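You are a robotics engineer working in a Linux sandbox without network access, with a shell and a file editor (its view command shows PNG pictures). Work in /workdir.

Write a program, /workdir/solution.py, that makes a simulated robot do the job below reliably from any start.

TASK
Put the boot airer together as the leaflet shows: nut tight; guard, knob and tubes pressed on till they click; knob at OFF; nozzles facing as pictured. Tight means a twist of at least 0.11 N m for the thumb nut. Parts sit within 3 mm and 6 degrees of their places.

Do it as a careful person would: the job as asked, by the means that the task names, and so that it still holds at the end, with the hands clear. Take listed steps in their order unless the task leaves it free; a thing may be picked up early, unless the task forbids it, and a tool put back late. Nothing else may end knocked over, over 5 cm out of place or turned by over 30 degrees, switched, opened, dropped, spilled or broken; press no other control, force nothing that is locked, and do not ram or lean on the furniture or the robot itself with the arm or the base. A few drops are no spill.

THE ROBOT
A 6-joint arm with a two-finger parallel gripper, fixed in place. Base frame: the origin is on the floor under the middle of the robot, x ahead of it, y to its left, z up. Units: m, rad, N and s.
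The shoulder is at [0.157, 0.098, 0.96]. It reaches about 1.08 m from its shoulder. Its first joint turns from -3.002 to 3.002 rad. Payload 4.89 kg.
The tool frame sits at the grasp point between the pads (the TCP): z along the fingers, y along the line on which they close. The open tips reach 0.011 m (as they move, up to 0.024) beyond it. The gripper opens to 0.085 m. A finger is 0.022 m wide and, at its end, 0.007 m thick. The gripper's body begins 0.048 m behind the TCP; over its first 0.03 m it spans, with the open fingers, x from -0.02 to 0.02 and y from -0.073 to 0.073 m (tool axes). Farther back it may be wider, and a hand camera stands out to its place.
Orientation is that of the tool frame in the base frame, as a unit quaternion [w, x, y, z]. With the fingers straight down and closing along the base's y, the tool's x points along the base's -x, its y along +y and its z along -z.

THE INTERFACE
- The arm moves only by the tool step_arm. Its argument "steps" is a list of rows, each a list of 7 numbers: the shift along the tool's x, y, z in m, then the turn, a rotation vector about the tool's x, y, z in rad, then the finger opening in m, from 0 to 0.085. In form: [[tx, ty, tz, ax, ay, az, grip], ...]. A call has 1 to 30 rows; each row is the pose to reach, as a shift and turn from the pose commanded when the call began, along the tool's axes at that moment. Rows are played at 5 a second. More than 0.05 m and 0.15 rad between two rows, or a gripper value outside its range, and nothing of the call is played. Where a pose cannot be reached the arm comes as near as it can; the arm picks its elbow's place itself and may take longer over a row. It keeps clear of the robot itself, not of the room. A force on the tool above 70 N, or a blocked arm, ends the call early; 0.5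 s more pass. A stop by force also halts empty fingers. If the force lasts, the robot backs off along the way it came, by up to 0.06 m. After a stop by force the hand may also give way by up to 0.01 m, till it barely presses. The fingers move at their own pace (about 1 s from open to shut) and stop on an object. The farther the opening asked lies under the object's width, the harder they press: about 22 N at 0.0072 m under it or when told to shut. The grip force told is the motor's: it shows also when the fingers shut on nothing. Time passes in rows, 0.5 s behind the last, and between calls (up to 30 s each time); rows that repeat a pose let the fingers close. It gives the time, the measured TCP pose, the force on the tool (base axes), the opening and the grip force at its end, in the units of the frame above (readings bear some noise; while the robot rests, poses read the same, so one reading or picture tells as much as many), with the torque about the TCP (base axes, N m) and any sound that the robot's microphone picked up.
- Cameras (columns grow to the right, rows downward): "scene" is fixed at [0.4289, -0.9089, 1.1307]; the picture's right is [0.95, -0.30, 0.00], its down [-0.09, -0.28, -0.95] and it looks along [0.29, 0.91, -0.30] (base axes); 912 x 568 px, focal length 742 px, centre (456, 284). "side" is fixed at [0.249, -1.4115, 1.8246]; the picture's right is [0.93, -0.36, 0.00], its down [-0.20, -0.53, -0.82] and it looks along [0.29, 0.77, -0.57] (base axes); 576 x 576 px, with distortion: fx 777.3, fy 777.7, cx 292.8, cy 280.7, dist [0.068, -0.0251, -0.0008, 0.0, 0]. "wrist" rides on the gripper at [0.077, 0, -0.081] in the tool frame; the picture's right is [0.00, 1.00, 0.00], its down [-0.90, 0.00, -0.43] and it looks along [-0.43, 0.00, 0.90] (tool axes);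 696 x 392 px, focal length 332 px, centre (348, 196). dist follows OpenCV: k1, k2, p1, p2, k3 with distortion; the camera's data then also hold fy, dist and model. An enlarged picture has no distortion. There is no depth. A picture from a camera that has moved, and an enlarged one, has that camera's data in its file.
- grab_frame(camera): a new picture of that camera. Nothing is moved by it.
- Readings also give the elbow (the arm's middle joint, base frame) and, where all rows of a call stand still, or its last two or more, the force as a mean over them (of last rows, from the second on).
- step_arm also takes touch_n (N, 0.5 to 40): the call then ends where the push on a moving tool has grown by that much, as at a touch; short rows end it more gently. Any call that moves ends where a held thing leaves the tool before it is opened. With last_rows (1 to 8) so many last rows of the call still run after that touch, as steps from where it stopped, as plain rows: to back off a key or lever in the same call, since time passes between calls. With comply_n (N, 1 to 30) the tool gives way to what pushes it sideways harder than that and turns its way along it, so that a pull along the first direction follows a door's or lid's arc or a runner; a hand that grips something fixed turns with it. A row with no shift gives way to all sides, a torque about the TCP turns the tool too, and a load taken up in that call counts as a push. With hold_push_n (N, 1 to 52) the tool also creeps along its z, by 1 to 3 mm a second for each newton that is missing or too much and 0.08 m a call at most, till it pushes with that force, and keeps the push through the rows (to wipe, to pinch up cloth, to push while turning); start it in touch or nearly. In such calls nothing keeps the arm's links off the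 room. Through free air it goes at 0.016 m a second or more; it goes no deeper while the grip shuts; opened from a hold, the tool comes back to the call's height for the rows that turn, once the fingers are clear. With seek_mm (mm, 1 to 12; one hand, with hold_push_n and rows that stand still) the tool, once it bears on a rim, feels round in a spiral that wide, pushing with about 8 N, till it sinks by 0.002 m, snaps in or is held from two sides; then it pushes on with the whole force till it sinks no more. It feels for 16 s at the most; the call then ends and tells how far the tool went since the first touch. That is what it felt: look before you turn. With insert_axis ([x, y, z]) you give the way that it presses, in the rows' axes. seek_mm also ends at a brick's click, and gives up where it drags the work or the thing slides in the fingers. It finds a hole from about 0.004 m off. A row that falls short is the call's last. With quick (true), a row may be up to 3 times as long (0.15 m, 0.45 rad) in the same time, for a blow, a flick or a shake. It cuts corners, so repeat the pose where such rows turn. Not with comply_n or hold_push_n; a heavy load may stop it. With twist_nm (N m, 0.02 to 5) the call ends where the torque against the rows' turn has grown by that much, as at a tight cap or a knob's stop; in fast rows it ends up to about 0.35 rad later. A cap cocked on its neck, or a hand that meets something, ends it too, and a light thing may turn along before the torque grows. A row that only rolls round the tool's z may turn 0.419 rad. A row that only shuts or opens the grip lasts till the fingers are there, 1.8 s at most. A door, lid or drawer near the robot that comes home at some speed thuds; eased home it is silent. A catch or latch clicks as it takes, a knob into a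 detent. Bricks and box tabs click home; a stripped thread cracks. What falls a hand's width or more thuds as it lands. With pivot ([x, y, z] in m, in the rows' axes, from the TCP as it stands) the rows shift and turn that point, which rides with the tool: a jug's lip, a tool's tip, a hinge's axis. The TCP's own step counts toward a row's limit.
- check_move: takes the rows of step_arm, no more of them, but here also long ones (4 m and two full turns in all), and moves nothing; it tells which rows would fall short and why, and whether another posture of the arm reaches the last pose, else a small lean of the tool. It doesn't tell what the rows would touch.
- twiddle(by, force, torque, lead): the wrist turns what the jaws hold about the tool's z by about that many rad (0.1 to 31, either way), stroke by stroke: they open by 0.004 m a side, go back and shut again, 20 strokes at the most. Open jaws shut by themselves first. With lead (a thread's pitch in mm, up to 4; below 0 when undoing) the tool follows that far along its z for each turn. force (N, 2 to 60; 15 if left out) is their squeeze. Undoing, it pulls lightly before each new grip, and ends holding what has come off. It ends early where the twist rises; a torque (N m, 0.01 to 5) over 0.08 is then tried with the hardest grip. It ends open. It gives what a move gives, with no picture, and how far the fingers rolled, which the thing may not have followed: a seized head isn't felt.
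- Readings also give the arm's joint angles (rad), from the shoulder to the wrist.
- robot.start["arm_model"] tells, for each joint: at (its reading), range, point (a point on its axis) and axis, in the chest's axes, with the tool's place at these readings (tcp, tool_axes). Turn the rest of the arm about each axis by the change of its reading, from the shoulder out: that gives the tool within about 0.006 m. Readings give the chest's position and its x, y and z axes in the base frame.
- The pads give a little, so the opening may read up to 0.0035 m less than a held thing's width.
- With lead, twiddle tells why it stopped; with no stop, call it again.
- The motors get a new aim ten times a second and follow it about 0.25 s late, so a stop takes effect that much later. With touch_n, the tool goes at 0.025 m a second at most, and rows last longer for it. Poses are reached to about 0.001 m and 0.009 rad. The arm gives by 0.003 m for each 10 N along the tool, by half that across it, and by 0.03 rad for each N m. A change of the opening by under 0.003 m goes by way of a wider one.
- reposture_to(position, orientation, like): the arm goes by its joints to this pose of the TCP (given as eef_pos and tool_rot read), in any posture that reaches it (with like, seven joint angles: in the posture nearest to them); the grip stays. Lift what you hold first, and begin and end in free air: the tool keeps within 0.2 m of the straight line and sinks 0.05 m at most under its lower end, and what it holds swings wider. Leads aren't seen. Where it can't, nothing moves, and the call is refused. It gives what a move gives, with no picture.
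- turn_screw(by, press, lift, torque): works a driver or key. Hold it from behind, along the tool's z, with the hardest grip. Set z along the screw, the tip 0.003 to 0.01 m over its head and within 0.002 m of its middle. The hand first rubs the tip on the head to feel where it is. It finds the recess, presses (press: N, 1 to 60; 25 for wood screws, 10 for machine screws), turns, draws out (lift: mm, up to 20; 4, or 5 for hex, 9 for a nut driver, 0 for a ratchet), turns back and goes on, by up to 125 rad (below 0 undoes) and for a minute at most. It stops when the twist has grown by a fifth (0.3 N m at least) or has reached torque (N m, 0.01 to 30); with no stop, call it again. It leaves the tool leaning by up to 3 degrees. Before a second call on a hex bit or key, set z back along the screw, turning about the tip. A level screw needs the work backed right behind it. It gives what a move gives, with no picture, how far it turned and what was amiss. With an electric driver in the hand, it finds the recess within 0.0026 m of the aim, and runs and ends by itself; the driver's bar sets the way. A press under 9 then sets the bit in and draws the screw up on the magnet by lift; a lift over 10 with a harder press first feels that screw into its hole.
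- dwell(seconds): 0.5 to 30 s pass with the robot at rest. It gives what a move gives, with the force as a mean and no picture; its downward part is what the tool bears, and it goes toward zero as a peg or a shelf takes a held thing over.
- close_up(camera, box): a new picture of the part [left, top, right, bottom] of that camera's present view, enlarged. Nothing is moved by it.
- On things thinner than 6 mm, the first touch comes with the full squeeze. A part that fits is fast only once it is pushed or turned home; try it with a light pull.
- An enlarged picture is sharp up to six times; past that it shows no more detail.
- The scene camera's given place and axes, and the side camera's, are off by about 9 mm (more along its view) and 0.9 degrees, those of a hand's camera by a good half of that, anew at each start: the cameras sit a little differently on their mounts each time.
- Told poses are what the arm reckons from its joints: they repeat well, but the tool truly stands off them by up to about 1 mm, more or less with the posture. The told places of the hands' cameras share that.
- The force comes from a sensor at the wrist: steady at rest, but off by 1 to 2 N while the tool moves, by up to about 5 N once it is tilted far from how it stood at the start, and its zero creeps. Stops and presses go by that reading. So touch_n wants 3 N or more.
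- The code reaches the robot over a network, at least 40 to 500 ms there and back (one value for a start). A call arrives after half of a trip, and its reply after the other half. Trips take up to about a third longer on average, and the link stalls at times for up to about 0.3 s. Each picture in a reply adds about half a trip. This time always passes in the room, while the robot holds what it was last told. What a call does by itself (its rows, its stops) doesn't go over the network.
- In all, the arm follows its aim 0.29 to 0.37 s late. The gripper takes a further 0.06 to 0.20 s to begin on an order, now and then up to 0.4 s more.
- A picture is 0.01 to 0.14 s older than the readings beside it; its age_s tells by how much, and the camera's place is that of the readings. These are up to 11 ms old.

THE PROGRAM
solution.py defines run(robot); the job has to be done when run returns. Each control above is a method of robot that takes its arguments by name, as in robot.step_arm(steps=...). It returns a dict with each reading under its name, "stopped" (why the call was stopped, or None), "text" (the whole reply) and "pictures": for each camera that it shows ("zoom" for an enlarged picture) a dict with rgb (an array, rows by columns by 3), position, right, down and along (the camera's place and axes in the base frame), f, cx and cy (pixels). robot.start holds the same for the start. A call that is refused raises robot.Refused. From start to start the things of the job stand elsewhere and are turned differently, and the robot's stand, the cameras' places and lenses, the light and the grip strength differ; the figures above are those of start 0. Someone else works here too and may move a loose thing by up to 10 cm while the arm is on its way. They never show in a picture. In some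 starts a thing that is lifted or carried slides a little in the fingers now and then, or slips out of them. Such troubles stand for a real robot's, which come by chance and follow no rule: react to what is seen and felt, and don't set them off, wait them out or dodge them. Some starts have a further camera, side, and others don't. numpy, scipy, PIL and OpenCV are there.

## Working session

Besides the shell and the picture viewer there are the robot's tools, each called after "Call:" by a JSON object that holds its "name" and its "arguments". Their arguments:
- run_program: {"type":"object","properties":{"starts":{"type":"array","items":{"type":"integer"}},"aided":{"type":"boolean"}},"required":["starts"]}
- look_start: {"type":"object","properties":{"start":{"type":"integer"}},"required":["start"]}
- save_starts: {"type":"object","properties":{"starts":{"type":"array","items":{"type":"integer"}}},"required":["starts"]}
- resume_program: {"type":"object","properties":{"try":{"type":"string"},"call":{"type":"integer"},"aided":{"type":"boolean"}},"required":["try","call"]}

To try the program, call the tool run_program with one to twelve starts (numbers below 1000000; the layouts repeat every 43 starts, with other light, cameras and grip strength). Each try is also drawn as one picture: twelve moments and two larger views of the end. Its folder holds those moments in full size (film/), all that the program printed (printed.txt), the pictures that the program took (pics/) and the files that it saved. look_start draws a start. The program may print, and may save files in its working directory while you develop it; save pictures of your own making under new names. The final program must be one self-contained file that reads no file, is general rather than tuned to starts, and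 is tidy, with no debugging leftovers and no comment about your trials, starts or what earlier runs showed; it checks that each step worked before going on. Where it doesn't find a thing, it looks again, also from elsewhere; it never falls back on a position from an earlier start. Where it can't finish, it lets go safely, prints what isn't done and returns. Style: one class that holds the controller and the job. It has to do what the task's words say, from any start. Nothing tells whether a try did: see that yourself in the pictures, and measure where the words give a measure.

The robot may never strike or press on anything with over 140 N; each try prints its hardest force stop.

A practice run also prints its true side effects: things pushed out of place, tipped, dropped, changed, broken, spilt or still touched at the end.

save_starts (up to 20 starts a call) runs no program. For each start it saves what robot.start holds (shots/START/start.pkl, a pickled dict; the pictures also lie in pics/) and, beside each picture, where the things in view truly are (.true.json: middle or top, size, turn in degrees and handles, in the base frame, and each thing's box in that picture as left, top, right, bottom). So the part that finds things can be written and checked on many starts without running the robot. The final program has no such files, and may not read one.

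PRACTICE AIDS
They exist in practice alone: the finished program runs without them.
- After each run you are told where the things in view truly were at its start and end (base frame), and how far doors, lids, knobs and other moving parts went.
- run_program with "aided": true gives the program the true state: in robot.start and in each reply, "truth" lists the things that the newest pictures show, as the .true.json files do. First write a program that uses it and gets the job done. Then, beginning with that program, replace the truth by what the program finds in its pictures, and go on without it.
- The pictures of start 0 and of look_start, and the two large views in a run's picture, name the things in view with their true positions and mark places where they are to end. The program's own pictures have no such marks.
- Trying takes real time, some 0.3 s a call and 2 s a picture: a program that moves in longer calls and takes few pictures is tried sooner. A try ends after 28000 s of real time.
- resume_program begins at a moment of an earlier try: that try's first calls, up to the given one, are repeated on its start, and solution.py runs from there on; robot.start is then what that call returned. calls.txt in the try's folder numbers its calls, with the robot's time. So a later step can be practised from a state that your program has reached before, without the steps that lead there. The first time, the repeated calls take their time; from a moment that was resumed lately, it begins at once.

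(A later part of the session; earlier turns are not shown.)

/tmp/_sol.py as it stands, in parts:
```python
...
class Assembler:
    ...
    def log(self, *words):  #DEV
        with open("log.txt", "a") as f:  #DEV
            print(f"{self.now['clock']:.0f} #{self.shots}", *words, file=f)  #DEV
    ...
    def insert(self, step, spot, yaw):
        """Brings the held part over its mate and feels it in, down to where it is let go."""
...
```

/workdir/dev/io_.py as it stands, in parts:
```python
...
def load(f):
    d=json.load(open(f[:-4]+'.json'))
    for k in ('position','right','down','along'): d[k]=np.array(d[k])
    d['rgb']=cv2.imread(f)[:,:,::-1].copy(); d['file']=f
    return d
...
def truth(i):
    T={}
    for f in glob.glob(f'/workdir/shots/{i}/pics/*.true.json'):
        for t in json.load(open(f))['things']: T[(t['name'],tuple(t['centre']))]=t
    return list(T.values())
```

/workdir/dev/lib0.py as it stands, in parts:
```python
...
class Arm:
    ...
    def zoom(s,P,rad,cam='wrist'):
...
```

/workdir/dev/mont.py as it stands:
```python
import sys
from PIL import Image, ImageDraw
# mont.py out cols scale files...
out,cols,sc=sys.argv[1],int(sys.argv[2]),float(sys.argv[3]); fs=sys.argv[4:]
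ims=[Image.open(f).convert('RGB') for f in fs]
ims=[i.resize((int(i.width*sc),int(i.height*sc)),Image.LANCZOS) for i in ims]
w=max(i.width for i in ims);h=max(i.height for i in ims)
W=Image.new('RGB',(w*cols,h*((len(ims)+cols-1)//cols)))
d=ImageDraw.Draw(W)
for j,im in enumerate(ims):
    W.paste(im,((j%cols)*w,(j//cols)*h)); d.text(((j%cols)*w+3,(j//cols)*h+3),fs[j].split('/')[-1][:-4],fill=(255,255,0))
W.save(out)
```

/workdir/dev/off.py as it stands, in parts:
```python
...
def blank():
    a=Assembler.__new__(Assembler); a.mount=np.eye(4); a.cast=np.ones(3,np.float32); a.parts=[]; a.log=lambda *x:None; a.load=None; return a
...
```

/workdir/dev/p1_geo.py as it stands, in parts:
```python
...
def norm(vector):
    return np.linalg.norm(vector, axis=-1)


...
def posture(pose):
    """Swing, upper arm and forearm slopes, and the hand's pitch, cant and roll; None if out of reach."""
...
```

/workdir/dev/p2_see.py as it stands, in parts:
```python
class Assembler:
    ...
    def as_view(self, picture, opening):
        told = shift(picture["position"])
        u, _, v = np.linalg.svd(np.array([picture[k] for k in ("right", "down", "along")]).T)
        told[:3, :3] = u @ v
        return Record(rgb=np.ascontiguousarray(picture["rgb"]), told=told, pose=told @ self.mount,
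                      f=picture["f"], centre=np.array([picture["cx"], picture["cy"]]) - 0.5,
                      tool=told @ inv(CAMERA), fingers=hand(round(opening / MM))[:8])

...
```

```bash
cd /workdir; cat > dev/lg.sh <<'E'
#!/bin/bash
# usage: lg.sh run_dir  -> compact log
grep -v -E " twiddle | found (long|short|boot|mitten|drip|air|fan|timer|thumb)" $1/log.txt | sed 's/the force on the tool changed by as much as was asked; the commanded pose now lies on the row.s line, as far along as the tool got/touch/; s/; the commanded pose is now the measured one//' | cut -c1-220
E
chmod +x dev/lg.sh; dev/lg.sh runs/012_start5 | grep -v "found seal" | awk '$1>620 && $1<1150' | head -120; grep -n -E "^(2[0-9][0-9])\b" runs/012_start5/calls.txt | head -5; sed -n 1,3p runs/012_start5/calls.txt | cut -c1-300
```

```text
657 #93 plan seal ring 2.6 (0, 60.0, 10, 20) ((-20, -128), 300)
677 #94   inspect 0.94 [0.3 0.1 -1.5 | -2.0 1.2 0.0] [-213.6 -314.1 7.0 | 6.3 -10.4 83.1]
679 #95   inspect 0.91 [-0.0 -0.1 0.7 | -1.0 0.5 0.0] [-213.5 -314.3 7.8 | 5.1 -10.7 83.0]
685 #95   grip [0.3 0.2 -0.4 | -0.1 0.1 0.4] 0.0048 0.1
688 #95 SETBACK the seal ring was missed
725 #105 plan seal ring 3.4 (0, 345.0, 10, 20) ((-20, -128), 15)
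738 #106   inspect 0.93 [0.4 0.3 -0.5 | -0.2 -0.8 -0.0] [-214.6 -314.2 7.2 | 11.2 -21.0 56.5]
740 #107   inspect 0.92 [0.0 0.0 -0.2 | 0.0 0.3 -0.0] [-214.6 -314.1 7.0 | 11.1 -20.7 56.5]
746 #107   grip [0.4 1.0 -1.0 | -0.2 -0.1 0.2] 0.0084 17.7
748 #107     stopped in row 3: the held thing left the tool None [-0.2, -0.6, 0.5]
752 #107 SETBACK the seal ring slipped from the fingers
784 #117 plan seal ring 2.6 (0, 0.0, 10, 20) ((-20, -128), 0)
798 #118   inspect 0.91 [-0.0 0.1 -0.3 | -1.0 -0.9 0.0] [-217.5 -309.6 7.3 | -1.7 -22.3 -4.3]
800 #119   inspect 0.93 [0.1 0.2 -0.5 | 1.1 -0.1 -0.1] [-217.3 -309.5 6.8 | -0.7 -22.4 -4.2]
806 #119   grip [1.0 1.3 -0.8 | -0.4 -0.2 0.4] 0.0084 17.5
808 #119     stopped in row 4: the held thing left the tool None [-0.7, -0.1, 0.4]
812 #119 SETBACK the seal ring slipped from the fingers
844 #129 plan seal ring 0.8 (0, 345.0, 0, 20) ((-20, -128), 15)
862 #130   inspect 0.97 [-0.2 0.5 -0.1 | -0.3 0.2 -0.0] [-212.2 310.1 7.9 | -0.3 0.2 -0.1]
864 #131   inspect 0.97 [-0.3 0.3 0.9 | 0.5 0.9 0.0] [-212.5 310.4 8.9 | 0.5 0.9 -0.1]
870 #131   grip [0.7 0.0 0.2 | 0.3 0.1 0.3] 0.0111 26.7
876 #132   hold 0.83 [1.8 0.7 0.3 | 1.3 -5.0 0.1] 0.0111
880 #132     stopped in row 4: touch None [0.0, -0.3, 1.3]
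880 #132   lower 5 True [-19.7 -128.3 76.6 | 0.1 0.2 14.9] 0.0111
884 #133   seated 0.88 [-0.3 -0.6 17.7 | 29.1 -5.4 0.6]
884 #133 plan seal ring 1.0 (0, 150.0, 0, 20) ((-20, 128), 210)
894 #134   inspect 0.98 [-0.4 1.0 -0.5 | -0.0 0.0 0.0] [-212.1 -234.7 7.5 | -0.0 0.0 -0.1]
896 #135   inspect 0.96 [0.1 -0.2 0.0 | -0.3 -0.2 0.0] [-212.0 -234.9 8.0 | -0.3 -0.2 -0.1]
902 #135   grip [0.3 0.1 0.2 | 0.2 -0.1 0.2] 0.0115 27.3
913 #136   hold 0.79 [0.0 0.2 0.1 | 1.1 -0.7 0.0] 0.0115
918 #136     stopped in row 4: touch None [-0.1, -0.2, 1.3]
918 #136   lower 5 True [-20.0 127.7 76.1 | -0.1 0.5 -149.8] 0.0115
921 #137   seated 0.96 [-0.7 -0.5 -0.6 | 0.1 -0.1 -0.0]
921 #137 plan seal ring 1.5 (0, 75.0, 0, 20) ((50, -62), 285)
926 #138   inspect 0.87 [0.2 0.4 0.0 | -0.4 -0.0 -0.0] [-211.9 235.2 8.0 | -0.4 -0.0 -0.1]
928 #139   inspect 0.86 [0.1 0.1 -0.5 | 0.2 -0.5 0.0] [-211.8 235.3 7.5 | 0.2 -0.5 -0.1]
934 #139   grip [0.5 0.3 0.2 | 0.1 0.0 0.2] 0.0111 26.5
940 #140   hold 0.79 [0.2 0.3 0.1 | 0.2 -1.0 0.0] 0.0111
945 #140     stopped in row 5: touch None [-0.5, -0.5, 0.9]
945 #140   lower 5 True [50.1 -62.2 75.7 | 0.3 0.1 -74.7] 0.0111
948 #141   seated 0.87 [0.3 0.1 17.9 | 3.6 23.8 0.6]
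948 #141 plan long tube 1.0 (0, 225.0, 0, 46) aside
958 #142   inspect 0.85 [-1.0 0.2 -3.5 | 0.3 -0.1 -0.0] [-162.7 -334.1 -3.5 | 0.3 -0.1 -0.1]
958 #142 plan long tube 0.4 (0, 330.0, 0, 46) aside
963 #143   inspect 0.84 [0.4 0.3 3.0 | -0.3 0.1 0.0] [-162.3 -333.8 -0.5 | 0.0 0.0 -0.1]
963 #143 plan long tube 1.8 (0, 315.0, 10, 46) aside
966 #144   inspect 0.87 [-0.0 0.1 -0.3 | 0.1 0.1 -0.0] [-162.3 -333.7 -0.3 | 0.1 0.1 -0.1]
972 #144   grip [-0.3 0.5 0.6 | -0.3 0.2 -0.1] 0.0319 31.7
981 #145   hold 0.78 [0.5 -0.2 -0.2 | 0.5 -0.4 0.1] 0.0319
985 #145     stopped in row 13: touch None [-0.2, -0.2, 0.8]
988 #145 plan seal ring 2.0 (0, 0.0, 0, 20) ((50, 62), 0)
1000 #146   inspect 0.88 [0.4 -0.9 -0.9 | 1.0 1.2 0.1] [-201.0 -313.1 5.5 | 28.4 -4.2 156.1]
1001 #147   inspect 0.9 [-0.3 0.3 1.1 | 0.7 0.7 0.0] [-200.5 -313.6 6.4 | 27.6 -3.1 156.4]
1007 #147   grip [0.8 -0.0 -1.7 | -0.2 0.0 0.4] 0.0032 5.2
1011 #147 SETBACK the seal ring was missed
1048 #157 plan seal ring 2.7 (0, 225.0, -10, 20) ((50, 62), 135)
1058 #158   inspect 0.95 [-0.0 -0.2 -0.5 | 0.2 1.2 -0.0] [-200.7 -316.1 5.5 | 26.4 -6.6 149.4]
1060 #159   inspect 0.93 [-0.0 -0.1 -0.2 | -0.2 0.3 -0.0] [-200.7 -316.0 5.4 | 26.0 -6.7 149.5]
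1066 #159   grip [-1.0 1.0 -1.9 | 0.0 -0.1 0.3] 0.0076 15.4
1072 #160   hold 0.79 [2.4 -0.4 -0.7 | 4.9 9.0 -0.8] 0.0067
1074 #161   hold 0.76 [-0.3 0.1 0.2 | 0.2 -0.3 -0.1] 0.0067
1079 #161     stopped in row 4: touch None [-0.3, -0.4, 1.3]
1079 #161   lower 5 True [49.9 62.2 76.9 | -0.2 -0.2 135.1] 0.0067
1082 #162   seated 0.92 [0.1 0.0 -0.5 | 0.1 0.1 -0.0]
1082 #162 plan short tube 0.0 (0, 0.0, 0, 46) ((-20, -128), 0)
1088 #163   inspect 0.94 [-0.4 -0.0 -0.4 | 0.0 0.1 -0.0] [-6.3 -404.2 -0.4 | 0.0 0.1 -0.1]
1090 #164   inspect 0.91 [-0.2 0.1 -0.5 | 0.0 -0.0 -0.0] [-6.4 -404.1 -0.5 | 0.0 -0.0 -0.1]
1096 #164   grip [-0.7 -0.3 -0.0 | -0.6 0.3 0.2] 0.0319 31.7
1101 #164     stopped in row 11: the held thing left the tool thud [-1.1, 1.2, 1.7]
1101 #164 SETBACK the arm was stopped on its way
1134 #174 plan short tube 0.4 (0, 45.0, 0, 46) ((-20, -128), 315)
1145 #175   inspect 0.93 [-0.4 0.1 -0.4 | -0.0 0.1 -0.0] [2.7 -334.7 -0.4 | -0.0 0.1 -0.1]
1147 #176   inspect 0.89 [0.2 0.2 -2.2 | -0.1 0.1 -0.0] [3.0 -334.5 -2.2 | -0.1 0.1 -0.1]
200:200 502.8 s close_up
201:201 505.7 s step_arm
202:202 505.9 s close_up
203:203 508.8 s step_arm
204:204 509.1 s close_up
1 2.8 s step_arm
2 3.1 s close_up
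3 7.0 s step_arm
```

```bash
cd /workdir; ls runs/012_start5 runs/012_start5/film; ls runs/012_start5/pics | head -5; python3 dev/mont.py /tmp/m.png 2 1 runs/012_start5/pics/0{44,45,46,47,58,59}_zoom.png
```

```text
runs/012_start5:
calls.txt
film
film.png
fits.pkl
log.txt
pics
printed.txt
solution.py

runs/012_start5/film:
00_0s.png
01_43s.png
02_93s.png
03_270s.png
04_387s.png
05_542s.png
06_748s.png
07_1048s.png
08_1360s.png
09_1673s.png
10_1955s.png
11_2243s.png
000_scene.json
000_scene.png
000_side.json
000_side.png
000_wrist.jsonTraceback (most recent call last):
  File "/workdir/dev/mont.py", line 5, in <module>
    ims=[Image.open(f).convert('RGB') for f in fs]
         ~~~~~~~~~~^^^
    fp = builtins.open(filename, "rb")
FileNotFoundError: [Errno 2] No such file or directory: 'runs/012_start5/pics/045_zoom.png'
```

View /tmp/m.png

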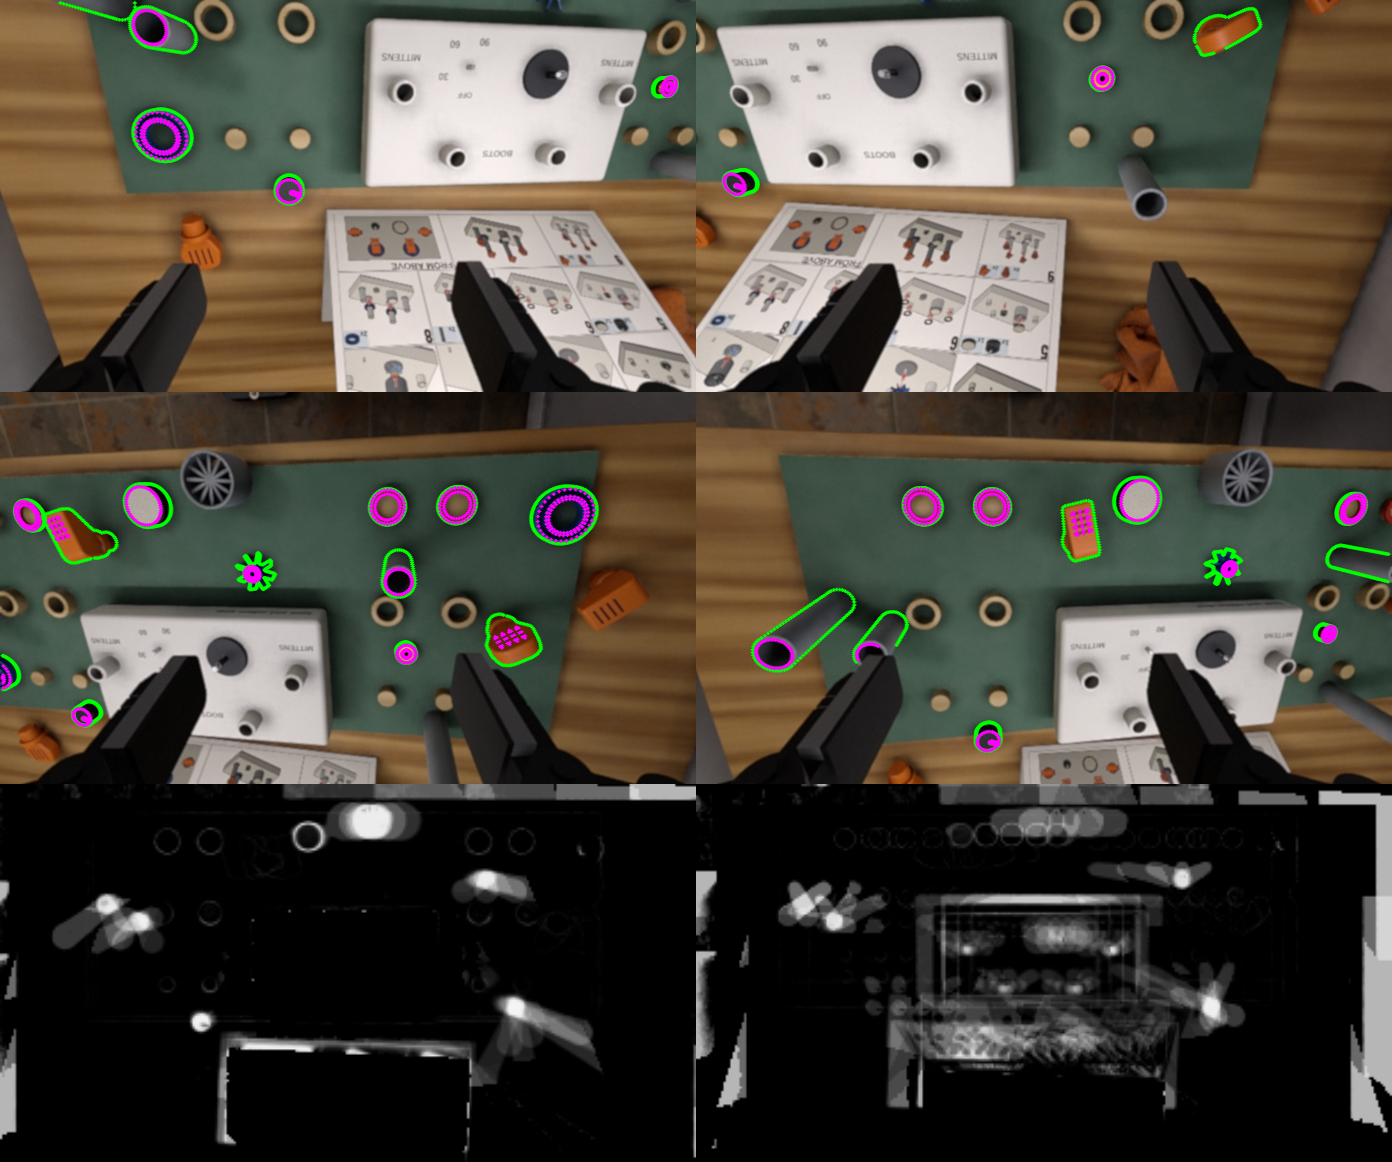

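```bash
cd /workdir; ls runs/012_start5/pics/*.png | sed 's/.*\///; s/_zoom.png//' | tr '\n' ' '; echo; ls runs/012_start17/pics/*.png | sed 's/.*\///; s/_zoom.png//' | tr '\n' ' '; df -h . | tail -1; cat runs/012_start5/pics/044_zoom.json
```

```text
000_scene.png 000_side.png 000_wrist.png 002 005 007 010 012 015 017 020 022 025 027 030 032 035 037 040 044 046 054 060 068 070 073 080 097 099 1001 1006 1008 1010 1012 1014 1016 1019 101 1021 1023 1025 1027 1029 1035 1037 1042 1047 1052 1057 1062 1067 1072 1077 1082 1088 108 1093 1098 1103 1108 110 1113 1119 1124 1126 1128 1130 1132 1134 1136 1138 1140 1142 1144 1146 1153 1158 1163 1168 116 1173 1178 1183 1188 1193 1198 119 1203 1208 1213 1218 121 1223 1228 1235 1241 1243 1245 1247 1249 1251 1253 1255 1257 1259 1261 1263 1269 1274 1279 127 1284 1289 1294 1300 1305 1310 1315 1320 1325 1330 1335 133 1340 1345 1351 138 143 149 154 160 163 165 171 178 180 182 190 193 197 199 201 203 206 208 210 212 214 216 219 221 228 230 232 234 237 239 241 243 245 247 250 252 260 262 264 266 269 271 273 275 277 279 283 285 293 295 297 299 302 304 306 308 310 312 316 318 326 328 330 332 335 337 339 341 343 345 347 349 357 359 361 363 365 367 369 371 373 375 378 380 387 389 391 393 395 397 399 401 403 406 409 411 417 423 427 429 436 442 444 446 453 459 461 463 465 472 479 481 489 491 493 495 497 499 501 503 505 508 510 512 518 520 526 528 530 538 540 542 544 546 548 550 552 554 556 558 560 566 572 577 582 587 592 597 602 607 612 614 619 624 630 635 640 645 651 656 658 660 662 664 666 668 670 673 675 677 679 685 687 692 697 702 707 712 717 723 728 733 738 743 748 753 758 763 769 774 776 779 781 783 785 787 789 791 793 795 797 803 808 813 818 823 829 834 839 844 849 854 859 864 869 874 879 885 890 893 895 897 899 901 903 905 907 909 911 913 919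 924 929 934 939 944 950 955 960 965 970 975 980 985 990 995 
000_scene.png 000_side.png 000_wrist.png 002 005 007 010 012 015 017 020 022 025 027 030 032 035 037 040 043 045 053 060 063 065 068 075 092 094 096 103 109 112 114 120 126 131 136 142 147 153 155 157 164 170 173 175 181 187 190 192 198 204 207 209 215 221 224 226 232 238 240 243 249 255 257 259 262 268 274 276 278 285 287 293 295 298 304 310 312 314 321 327 329 331 338 343 348 353 358 363 370 372 374 380 385 390 395 401 406 412 414 416 422 429 432 434 441 447 450 452 458 464 /dev/vda        252G  2.0G   80G   3% /
{"position": [0.5505, 0.3181, 0.9838], "right": [0.0981, 0.9952, -0.0032], "down": [0.8997, -0.0874, 0.4277], "along": [0.4254, -0.0449, -0.9039], "f": 1143.0, "cx": 368.6, "cy": 347.3, "age_s": 0.032}
```

```bash
cd /workdir; dev/lg.sh runs/012_start5 | awk '$1>1150' | grep -v -E "hold|lower|touch" | head -60
```

```text
1154 #176   grip [0.5 -0.0 -0.2 | 0.1 -0.0 -0.3] 0.0323 31.6
1252 #193 SETBACK the short tube would not go on
1294 #204 plan short tube 0.5 (0, 30.0, 0, 46) ((-20, -128), 330)
1306 #205   inspect 0.94 [-0.1 -0.1 -1.1 | -0.1 0.1 -0.0] [3.3 -334.0 -1.1 | -0.1 0.1 -0.1]
1308 #206   inspect 0.91 [-0.2 -0.0 -1.0 | -0.1 -0.0 -0.0] [3.2 -334.0 -1.0 | -0.1 -0.0 -0.1]
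1315 #206   grip [-0.2 0.2 -0.7 | -0.1 -0.1 0.1] 0.0313 24.8
1412 #223 SETBACK the short tube would not go on
1454 #234 plan short tube 0.4 (0, 345.0, 0, 46) ((-20, -128), 15)
1465 #235   inspect 0.94 [-1.0 0.1 -0.5 | 0.1 0.2 -0.0] [2.7 -334.6 -0.5 | 0.1 0.2 -0.1]
1467 #236   inspect 0.89 [0.1 0.3 -0.2 | 0.1 -0.0 0.0] [2.9 -334.4 -0.2 | 0.1 -0.0 -0.1]
1474 #236   grip [-0.6 0.1 0.3 | -0.3 -0.0 -0.4] 0.0323 32.1
1572 #252 SETBACK the short tube would not go on
1614 #263 plan short tube 0.5 (0, 315.0, 0, 46) ((-20, -128), 45)
1624 #264   inspect 0.94 [-0.3 0.4 -1.4 | 0.2 0.2 -0.0] [3.4 -334.9 -1.4 | 0.2 0.2 -0.1]
1626 #265   inspect 0.88 [-0.4 0.3 0.1 | -0.0 0.1 -0.0] [3.1 -334.7 0.1 | -0.0 0.1 -0.1]
1633 #265   grip [-0.6 0.2 -0.4 | -0.1 -0.4 -0.3] 0.0323 31.3
1730 #281 SETBACK the short tube would not go on
1773 #292 plan short tube 0.2 (0, 345.0, 0, 46) ((-20, -128), 15)
1787 #293   inspect 0.88 [-0.9 0.5 1.6 | 0.1 0.1 0.0] [-212.6 177.3 1.6 | 0.1 0.1 -0.1]
1789 #294   inspect 0.89 [0.1 -0.0 0.8 | 0.1 0.1 0.0] [-212.4 177.2 0.8 | 0.1 0.1 -0.1]
1796 #294   grip [0.1 -0.1 -0.2 | 0.4 -0.3 0.3] 0.0313 24.4
1894 #311 SETBACK the short tube would not go on
1939 #322 plan short tube 1.1 (0, 105.0, 0, 46) ((-20, -128), 255)
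1951 #323   inspect 0.83 [-0.2 -0.1 0.7 | 0.0 0.1 -0.0] [3.7 -335.5 0.7 | 0.0 0.1 -0.1]
1953 #324   inspect 0.84 [-0.1 0.1 0.1 | 0.1 0.1 0.0] [3.7 -335.4 0.1 | 0.1 0.1 -0.1]
1960 #324   grip [0.5 0.6 -0.5 | 0.1 -0.2 0.1] 0.0323 31.1
2059 #340 SETBACK the short tube would not go on
2075 #341     stopped in row 16: the arm was blocked (hand on something outside) None [-0.6, 0.6, 0.6]
2075 #341 SETBACK the arm was stopped on its way
2106 #351 plan short tube 0.7 (0, 270.0, 0, 46) ((-20, -128), 90)
2119 #352   inspect 0.88 [-0.2 0.8 0.2 | 0.2 0.1 -0.0] [-212.8 177.4 0.2 | 0.2 0.1 -0.1]
2120 #353   inspect 0.84 [-0.1 0.2 1.1 | 0.0 0.2 0.0] [-212.8 177.5 1.1 | 0.0 0.2 -0.1]
2127 #353   grip [0.3 0.2 0.3 | 0.1 -0.5 -0.1] 0.0323 32.5
2226 #369 SETBACK the short tube would not go on
2242 #370     stopped in row 17: the arm was blocked None [-1.0, 0.6, 1.2]
2242 #370 SETBACK the arm was stopped on its way
2243 #370     stopped in row 4: the arm was blocked None [-1.0, -0.4, 0.7]
```

View /workdir/runs/012_start5/film.png

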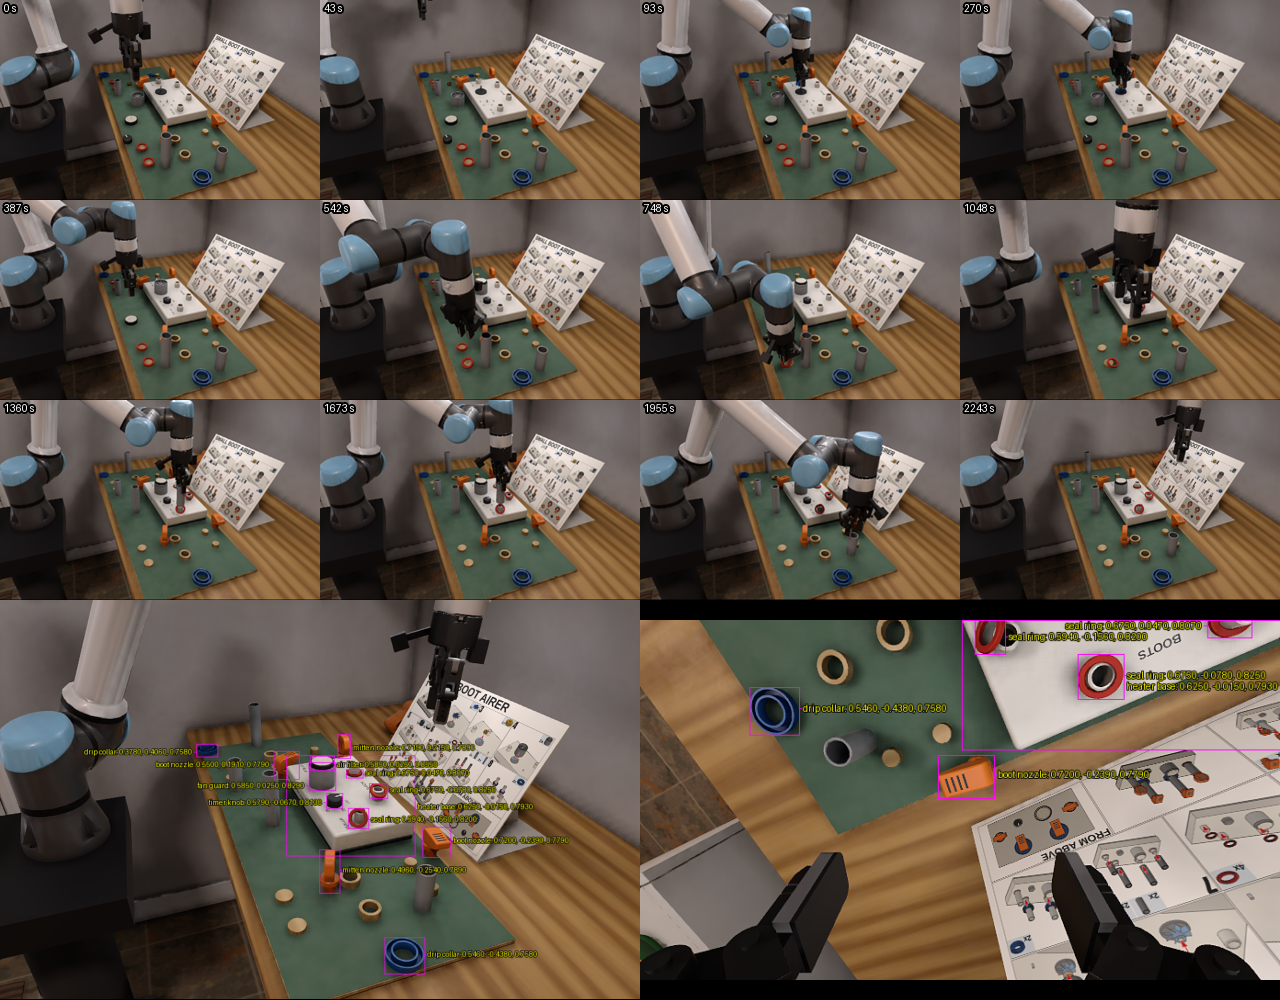

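```bash
cd /workdir; cat dev/io_.py dev/off.py; ls shots | head -30; ls shots/5 shots/5/pics
```

```text
import json,glob,numpy as np,cv2,re
def load(f):
    d=json.load(open(f[:-4]+'.json'))
    for k in ('position','right','down','along'): d[k]=np.array(d[k])
    d['rgb']=cv2.imread(f)[:,:,::-1].copy(); d['file']=f
    return d
def pics(run,pat='*zoom'): return [load(f) for f in sorted(glob.glob(f'/workdir/runs/{run}/pics/{pat}.png'),key=lambda f:int(f.split('/')[-1].split('_')[0]))]
def truth(i):
    T={}
    for f in glob.glob(f'/workdir/shots/{i}/pics/*.true.json'):
        for t in json.load(open(f))['things']: T[(t['name'],tuple(t['centre']))]=t
    return list(T.values())
import sys,os,pickle; sys.path.insert(0,'/workdir/dev')
from io_ import *
_src=''.join(open(f).read() for f in sorted(glob.glob('/workdir/dev/p[0-9]_*.py')))
open('/tmp/_sol.py','w').write(_src); exec(compile(_src,'/tmp/_sol.py','exec'))
np.set_printoptions(precision=4, suppress=True, linewidth=170)
KINDS={k.name:k for k in (FAN,NUT,GUARD,FILTER,KNOB,SEAL,SHORT,LONG,COLLAR,BOOT,MITTEN)}
def blank():
    a=Assembler.__new__(Assembler); a.mount=np.eye(4); a.cast=np.ones(3,np.float32); a.parts=[]; a.log=lambda *x:None; a.load=None; return a
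def setup(runs):
    a=blank(); V=[a.as_view(p,0.085) for r in runs for p in pics(r)]
    bs=[a.spot_base(v) for v in V]; print('spot',''.join('x' if b is not None else '.' for b in bs))
    a.base=[b for b in bs if b is not None][0]; ok=a.solve_mount(V); a.learn_cast(V); a.board=a.base.copy()
    print(ok,a.base[:3,3],rotvec(a.base),a.mount[:3,3],rotvec(a.mount),a.cast)
    return a,V
def ortho(a,V,z,res=0.001,xr=(-0.32,0.5),yr=(-0.65,0.65)):
    x=np.arange(*xr,res);y=np.arange(*yr,res); P=apply(a.base,np.stack([*np.meshgrid(x,y,indexing='ij'),np.full((len(x),len(y)),z)],-1))
    out=[]
    for v in V:
        q=a.project(v,P); m=1-cv2.dilate(a.outline_mask(v,v.fingers,v.tool),np.ones((5,5),np.uint8))
        ok=a.framed(v,q)&(a.sample(m,q)>0); im=a.sample(v.rgb,q).astype(np.float32); im[~ok]=np.nan; out.append(im)
    return np.nan_to_num(np.nanmean(out,0)).astype(np.uint8)
def save(f,im): cv2.imwrite(f,np.ascontiguousarray(im[:,:,::-1]))
import io,contextlib,time
STARTS=[0,1,2,3,4,6,7,12,13,17,18,19]
def quiet(s,run='011'):
    with contextlib.redirect_stdout(io.StringIO()): return setup([f'{run}_start{s}'])
def draw(a,v,k,P,hiders=[],im=None,sc=1,col=(0,255,0)):
    if im is None: im=cv2.resize(v.rgb,None,fx=sc,fy=sc,interpolation=cv2.INTER_CUBIC)
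    p,n,m,_=a.contour(v,k,P,hiders)
    for q,mm in zip((a.project(v,p)+.5)*sc-.5,m): cv2.circle(im,tuple((q*16).round().astype(int)),20,(255,0,255) if mm else col,-1,cv2.LINE_AA,4)
    return im
def desc(a,k,P):
    L=inv(a.base)@P; return f"{(apply(L,k.middle)*1000).round(1)} tilt {angle(L[:3,2],Z)/DEG:.1f} yaw {np.arctan2(L[1,0],L[0,0])/DEG:.1f}"
def world(s,run='011'):
    a,V=quiet(s,run); a.load=None; a.furniture=moved(a.board,BOARD+ROOM); L=a.find_leaflet(V[6:11]); a.L=L
    a.leaflet=moved(L,LEAFLET_STAND) if L is not None else moved(a.board,LEAFLET_ZONE)
    a.find_parts(V[:16]); return a,V
def compare(a,T):
    off=a.base[:3,3]-[t for t in T if t['name']=='heater base'][0]['centre']+[0,0,.043]; out=[]
    for p in a.parts:
        c=apply(p.pose,(p.kind.points.min(0)+p.kind.points.max(0))/2); tt=[t for t in T if t['name']==p.kind.name]; tilt=angle(p.pose[:3,2],Z)/DEG
        t=min(tt,key=lambda t:norm(c-off-t['centre'])) if tt else None
        if t and 'tube' not in p.kind.name:
            e=norm(c-off-t['centre'])*1000; de=tilt-t.get('tilt',tilt)
            if e>2 or abs(de)>5 or p.quality<.7: out.append(f'{p.kind.name} q{p.quality:.2f} e{e:.1f} dt{de:.0f}')
        elif tilt>5 or p.quality<.75: out.append(f'{p.kind.name} q{p.quality:.2f} t{tilt:.0f}')
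    return out
0
1
10
11
12
13
14
15
16
17
18
19
2
3
4
5
6
7
8
9
shots/5:
pics
start.pkl

shots/5/pics:
000_scene.json
000_scene.png
000_scene.true.json
000_side.json
000_side.png
000_side.true.json
000_wrist.json
000_wrist.png
000_wrist.true.json
```

```bash
cd /workdir; export OMP_NUM_THREADS=1; cat > /tmp/a.py <<'E'
exec(open('/workdir/dev/off.py').read())
fs=sorted(glob.glob('/workdir/runs/012_start5/pics/*zoom.png'),key=lambda f:int(f.split('/')[-1].split('_')[0]))
a=blank()
for n in (7,8,9,46,47,48,49,50,341,342,343,370):
    v=a.as_view(load(fs[n-1]),.085); print(n,fs[n-1][-13:],v.tool[:3,3],posture(v.tool))
d=pickle.load(open('/workdir/shots/5/start.pkl','rb'))
for k,p in d['pictures'].items(): print(k,p['position'])
print(d['arm_model']); print(d['text'][:1500])
E
python3 /tmp/a.py; python3 dev/mont.py /tmp/m.png 2 1 shots/5/pics/000_scene.png shots/5/pics/000_side.png
```

```text
7 /017_zoom.png [ 0.652  -0.4877  1.0777] [-0.8461  0.7894  1.3906  0.1208 -0.0582  0.8561]
8 /020_zoom.png [ 0.6508 -0.2503  1.0797] [-0.5918  0.4055  1.6194  0.1182 -0.0501  0.5905]
9 /022_zoom.png [ 0.6497 -0.0134  1.0802] [-0.2406  0.2747  1.6647  0.1198 -0.0269  0.2389]
46 /190_zoom.png [ 0.6634 -0.4871  1.0775] [-0.8272  0.8533  1.3368  0.1398 -0.081   0.8258]
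47 /193_zoom.png [ 0.666  -0.4727  1.0762] [-0.804   0.8094  1.3798  0.1286 -0.1057  0.8001]
48 /197_zoom.png [ 0.653  -0.452   1.0785] [-0.79    0.6649  1.495   0.0602 -0.1282  0.7726]
49 /199_zoom.png [ 0.6528 -0.2152  1.079 ] [-0.5123  0.3576  1.6541  0.0707 -0.1286  0.4919]
50 /201_zoom.png [0.6527 0.0227 1.0783] [-0.1409  0.2915  1.669   0.1166 -0.1174  0.1094]
341 1235_zoom.png [ 0.6309 -0.3543  0.8607] [-0.7917  0.6282  2.0751  0.1603  0.0964  2.6254]
342 1241_zoom.png [ 0.6079 -0.4745  1.0869] [-0.8981  0.558   1.545   0.0181 -0.0047  0.9004]
343 1243_zoom.png [ 0.6075 -0.2378  1.0881] [-0.6316  0.2235  1.6825  0.0062 -0.0109  0.6257]
370 1351_zoom.png [0.4098 0.1696 0.8593] [ 0.2561  0.0629  2.3809  0.0657 -0.2445 -1.828 ]
scene [ 0.2518 -0.8549  1.3213]
wrist [ 0.308  -0.2772  1.1456]
side [-0.2161 -1.3156  1.7726]
{'at': [-1.0266, -0.18727, 0.0, 1.93924, 1.75057, 1.56957, -1.02678], 'range': [[-2.96706, 2.96706], [-1.65806, 1.95477], [0.0, 0.0], [0.03491, 2.86234], [-1.15192, 4.76475], [-2.96706, 2.96706], [-3.05433, 3.05433]], 'point': [[0.06, 0.0, 0.0], [0.1781, 0.0715, 0.0], [0.1781, 0.0715, 0.0], [0.025, 0.0713, 0.4176], [0.2247, -0.2586, 0.347], [0.3333, -0.1928, 0.347], [0.3851, -0.2782, 0.2468]], 'axis': [[0.0, 0.0, 1.0], [0.8555, 0.5178, 0.0], [0.0, 0.0, 0.0], [0.8555, 0.5178, 0.0], [-0.8555, -0.5178, 0.0], [-0.5178, 0.8555, 0.0013], [0.0003, 0.0017, -1.0]], 'slides': [False, False, False, False, False, False, False], 'tcp': [0.3852, -0.2779, 0.1048], 'tool_axes': [[-1.0, -0.0002, -0.0003], [-0.0002, 1.0, 0.0017], [0.0003, 0.0017, -1.0]]}
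clock: 0.0
eef_pos: [0.3852, -0.278, 1.065]
tool_rot: [0.0, 0.0, 1.0, 0.001]
contact_force: [0.0, 0.0, 0.0]
ft_torque: [0.0, 0.0, 0.0]
gripper_width: 0.0853
grip_force: 0.1
joint angles: [-1.026, -0.187, 0.0, 1.939, 1.751, 1.569, -1.026]
elbow: [0.025, 0.0711, 1.3779]
chest position: [-0.0, -0.0001, 0.9599]
chest axes: [[1.0, 0.0004, 0.0], [-0.0004, 1.0, 0.0], [0.0, 0.0, 1.0]]
```

View /tmp/m.png

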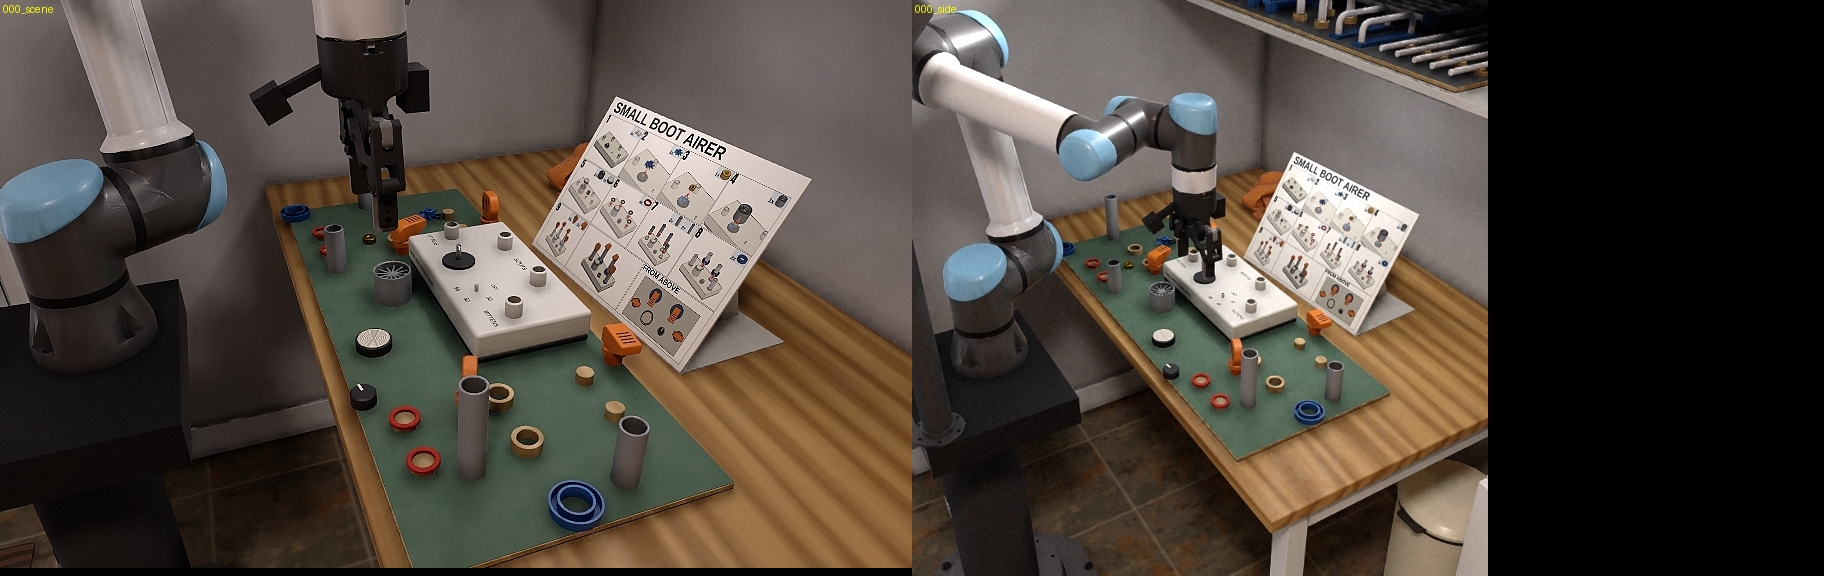

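```bash
cd /workdir; ls shots/*/pics/000_side.png | wc -l; python3 - <<'E'
import cv2,glob,numpy as np
ims=[]
for s in range(20):
    f=f'/workdir/shots/{s}/pics/000_side.png'
    im=cv2.imread(f) if glob.glob(f) else None
    if im is None: continue
    im=cv2.resize(im,(384,384)); cv2.putText(im,str(s),(5,20),0,.7,(0,255,255),2); ims.append(im)
while len(ims)%4: ims.append(ims[0]*0)
cv2.imwrite('/tmp/m.png',np.vstack([np.hstack(ims[i:i+4]) for i in range(0,len(ims),4)]))
E
```

```text
20
```

View /tmp/m.png

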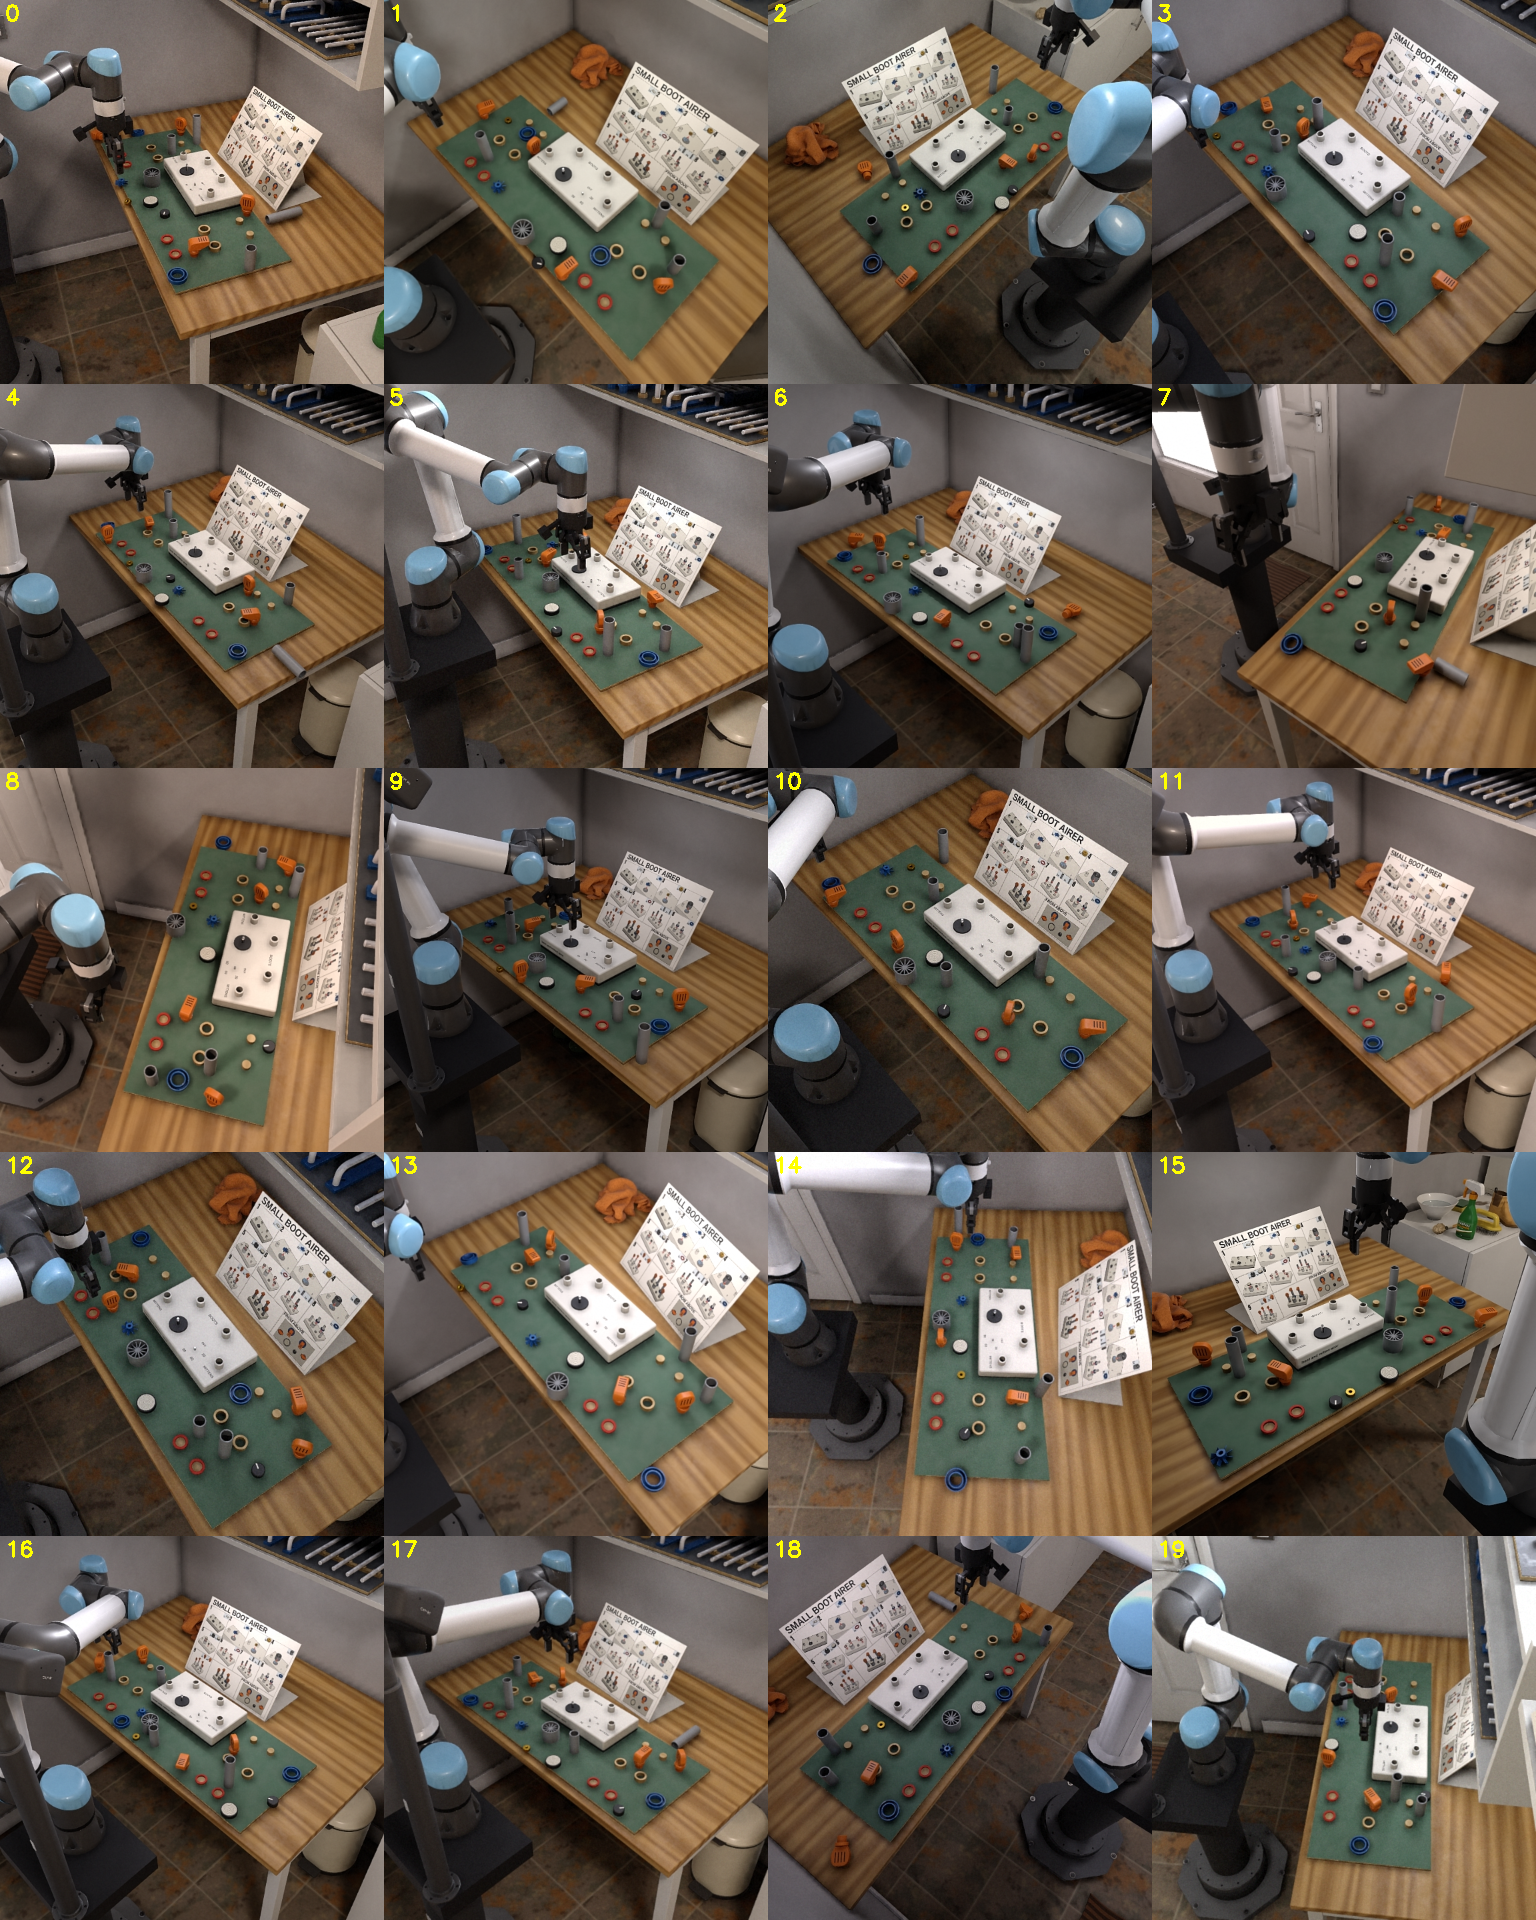

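```bash
cd /workdir; cat > /tmp/a.py <<'E'
import sys; sys.path.insert(0,'/workdir/dev')
from io_ import *
pts={5:[(288,5),(575,120)],8:[(522,3),(500,400)],19:[(467,6),(489,396)],0:[(365,0),(543,132)],7:[(441,142)],4:[(330,3),(575,122)],6:[(292,3),(575,100)]}
A=[];b=[];R=[]
for s,ps in pts.items():
    d=load(f'/workdir/shots/{s}/pics/000_side.png'); c=np.array([t for t in truth(s) if t['name']=='heater base'][0]['centre']); c[2]=.75
    K=np.array([[d['f'],0,d['cx']],[0,d.get('fy',d['f']),d['cy']],[0,0,1]])
    for p in ps:
        u=cv2.undistortPoints(np.array([[p]],float),K,np.array(d.get('dist',[0]*5),float))[0,0]
        r=u[0]*d['right']+u[1]*d['down']+d['along']; e=d['position']-c
        n=np.array([r[2],-r[0]]); n/=np.linalg.norm(n); A.append(n); b.append(n@e[[0,2]]); R.append((s,e,r))
x=np.linalg.lstsq(np.array(A),np.array(b),rcond=None)[0]; print(x,(np.array(A)@x-b).round(3))
for s,e,r in R: print(s,e.round(2),(e+r*(x[1]-e[2])/r[2]).round(3))
E
python3 /tmp/a.py; python3 dev/mont.py /tmp/m.png 3 1 shots/{0,19,7}/pics/000_side.png
```

```text
[0.13040497 0.61055291] [-0.026 -0.027 -0.019 -0.008  0.006  0.001  0.032  0.002  0.013  0.009
 -0.004  0.021  0.007]
5 [-0.84 -1.3   1.02] [0.066 0.239 0.611]
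5 [-0.84 -1.3   1.02] [ 0.065 -0.579  0.611]
8 [-0.01 -0.74  1.24] [0.111 0.144 0.611]
8 [-0.01 -0.74  1.24] [ 0.122 -0.448  0.611]
19 [-0.06 -1.15  1.45] [0.136 0.343 0.611]
19 [-0.06 -1.15  1.45] [ 0.131 -0.592  0.611]
0 [-0.58 -1.43  1.07] [0.192 0.141 0.611]
0 [-0.58 -1.43  1.07] [ 0.134 -0.582  0.611]
7 [ 0.2  -0.85  0.7 ] [ 0.146 -0.629  0.611]
4 [-0.93 -1.29  1.18] [0.15  0.155 0.611]
4 [-0.93 -1.29  1.18] [ 0.123 -0.564  0.611]
6 [-1.   -1.11  1.11] [0.184 0.184 0.611]
6 [-1.   -1.11  1.11] [ 0.148 -0.531  0.611]
```

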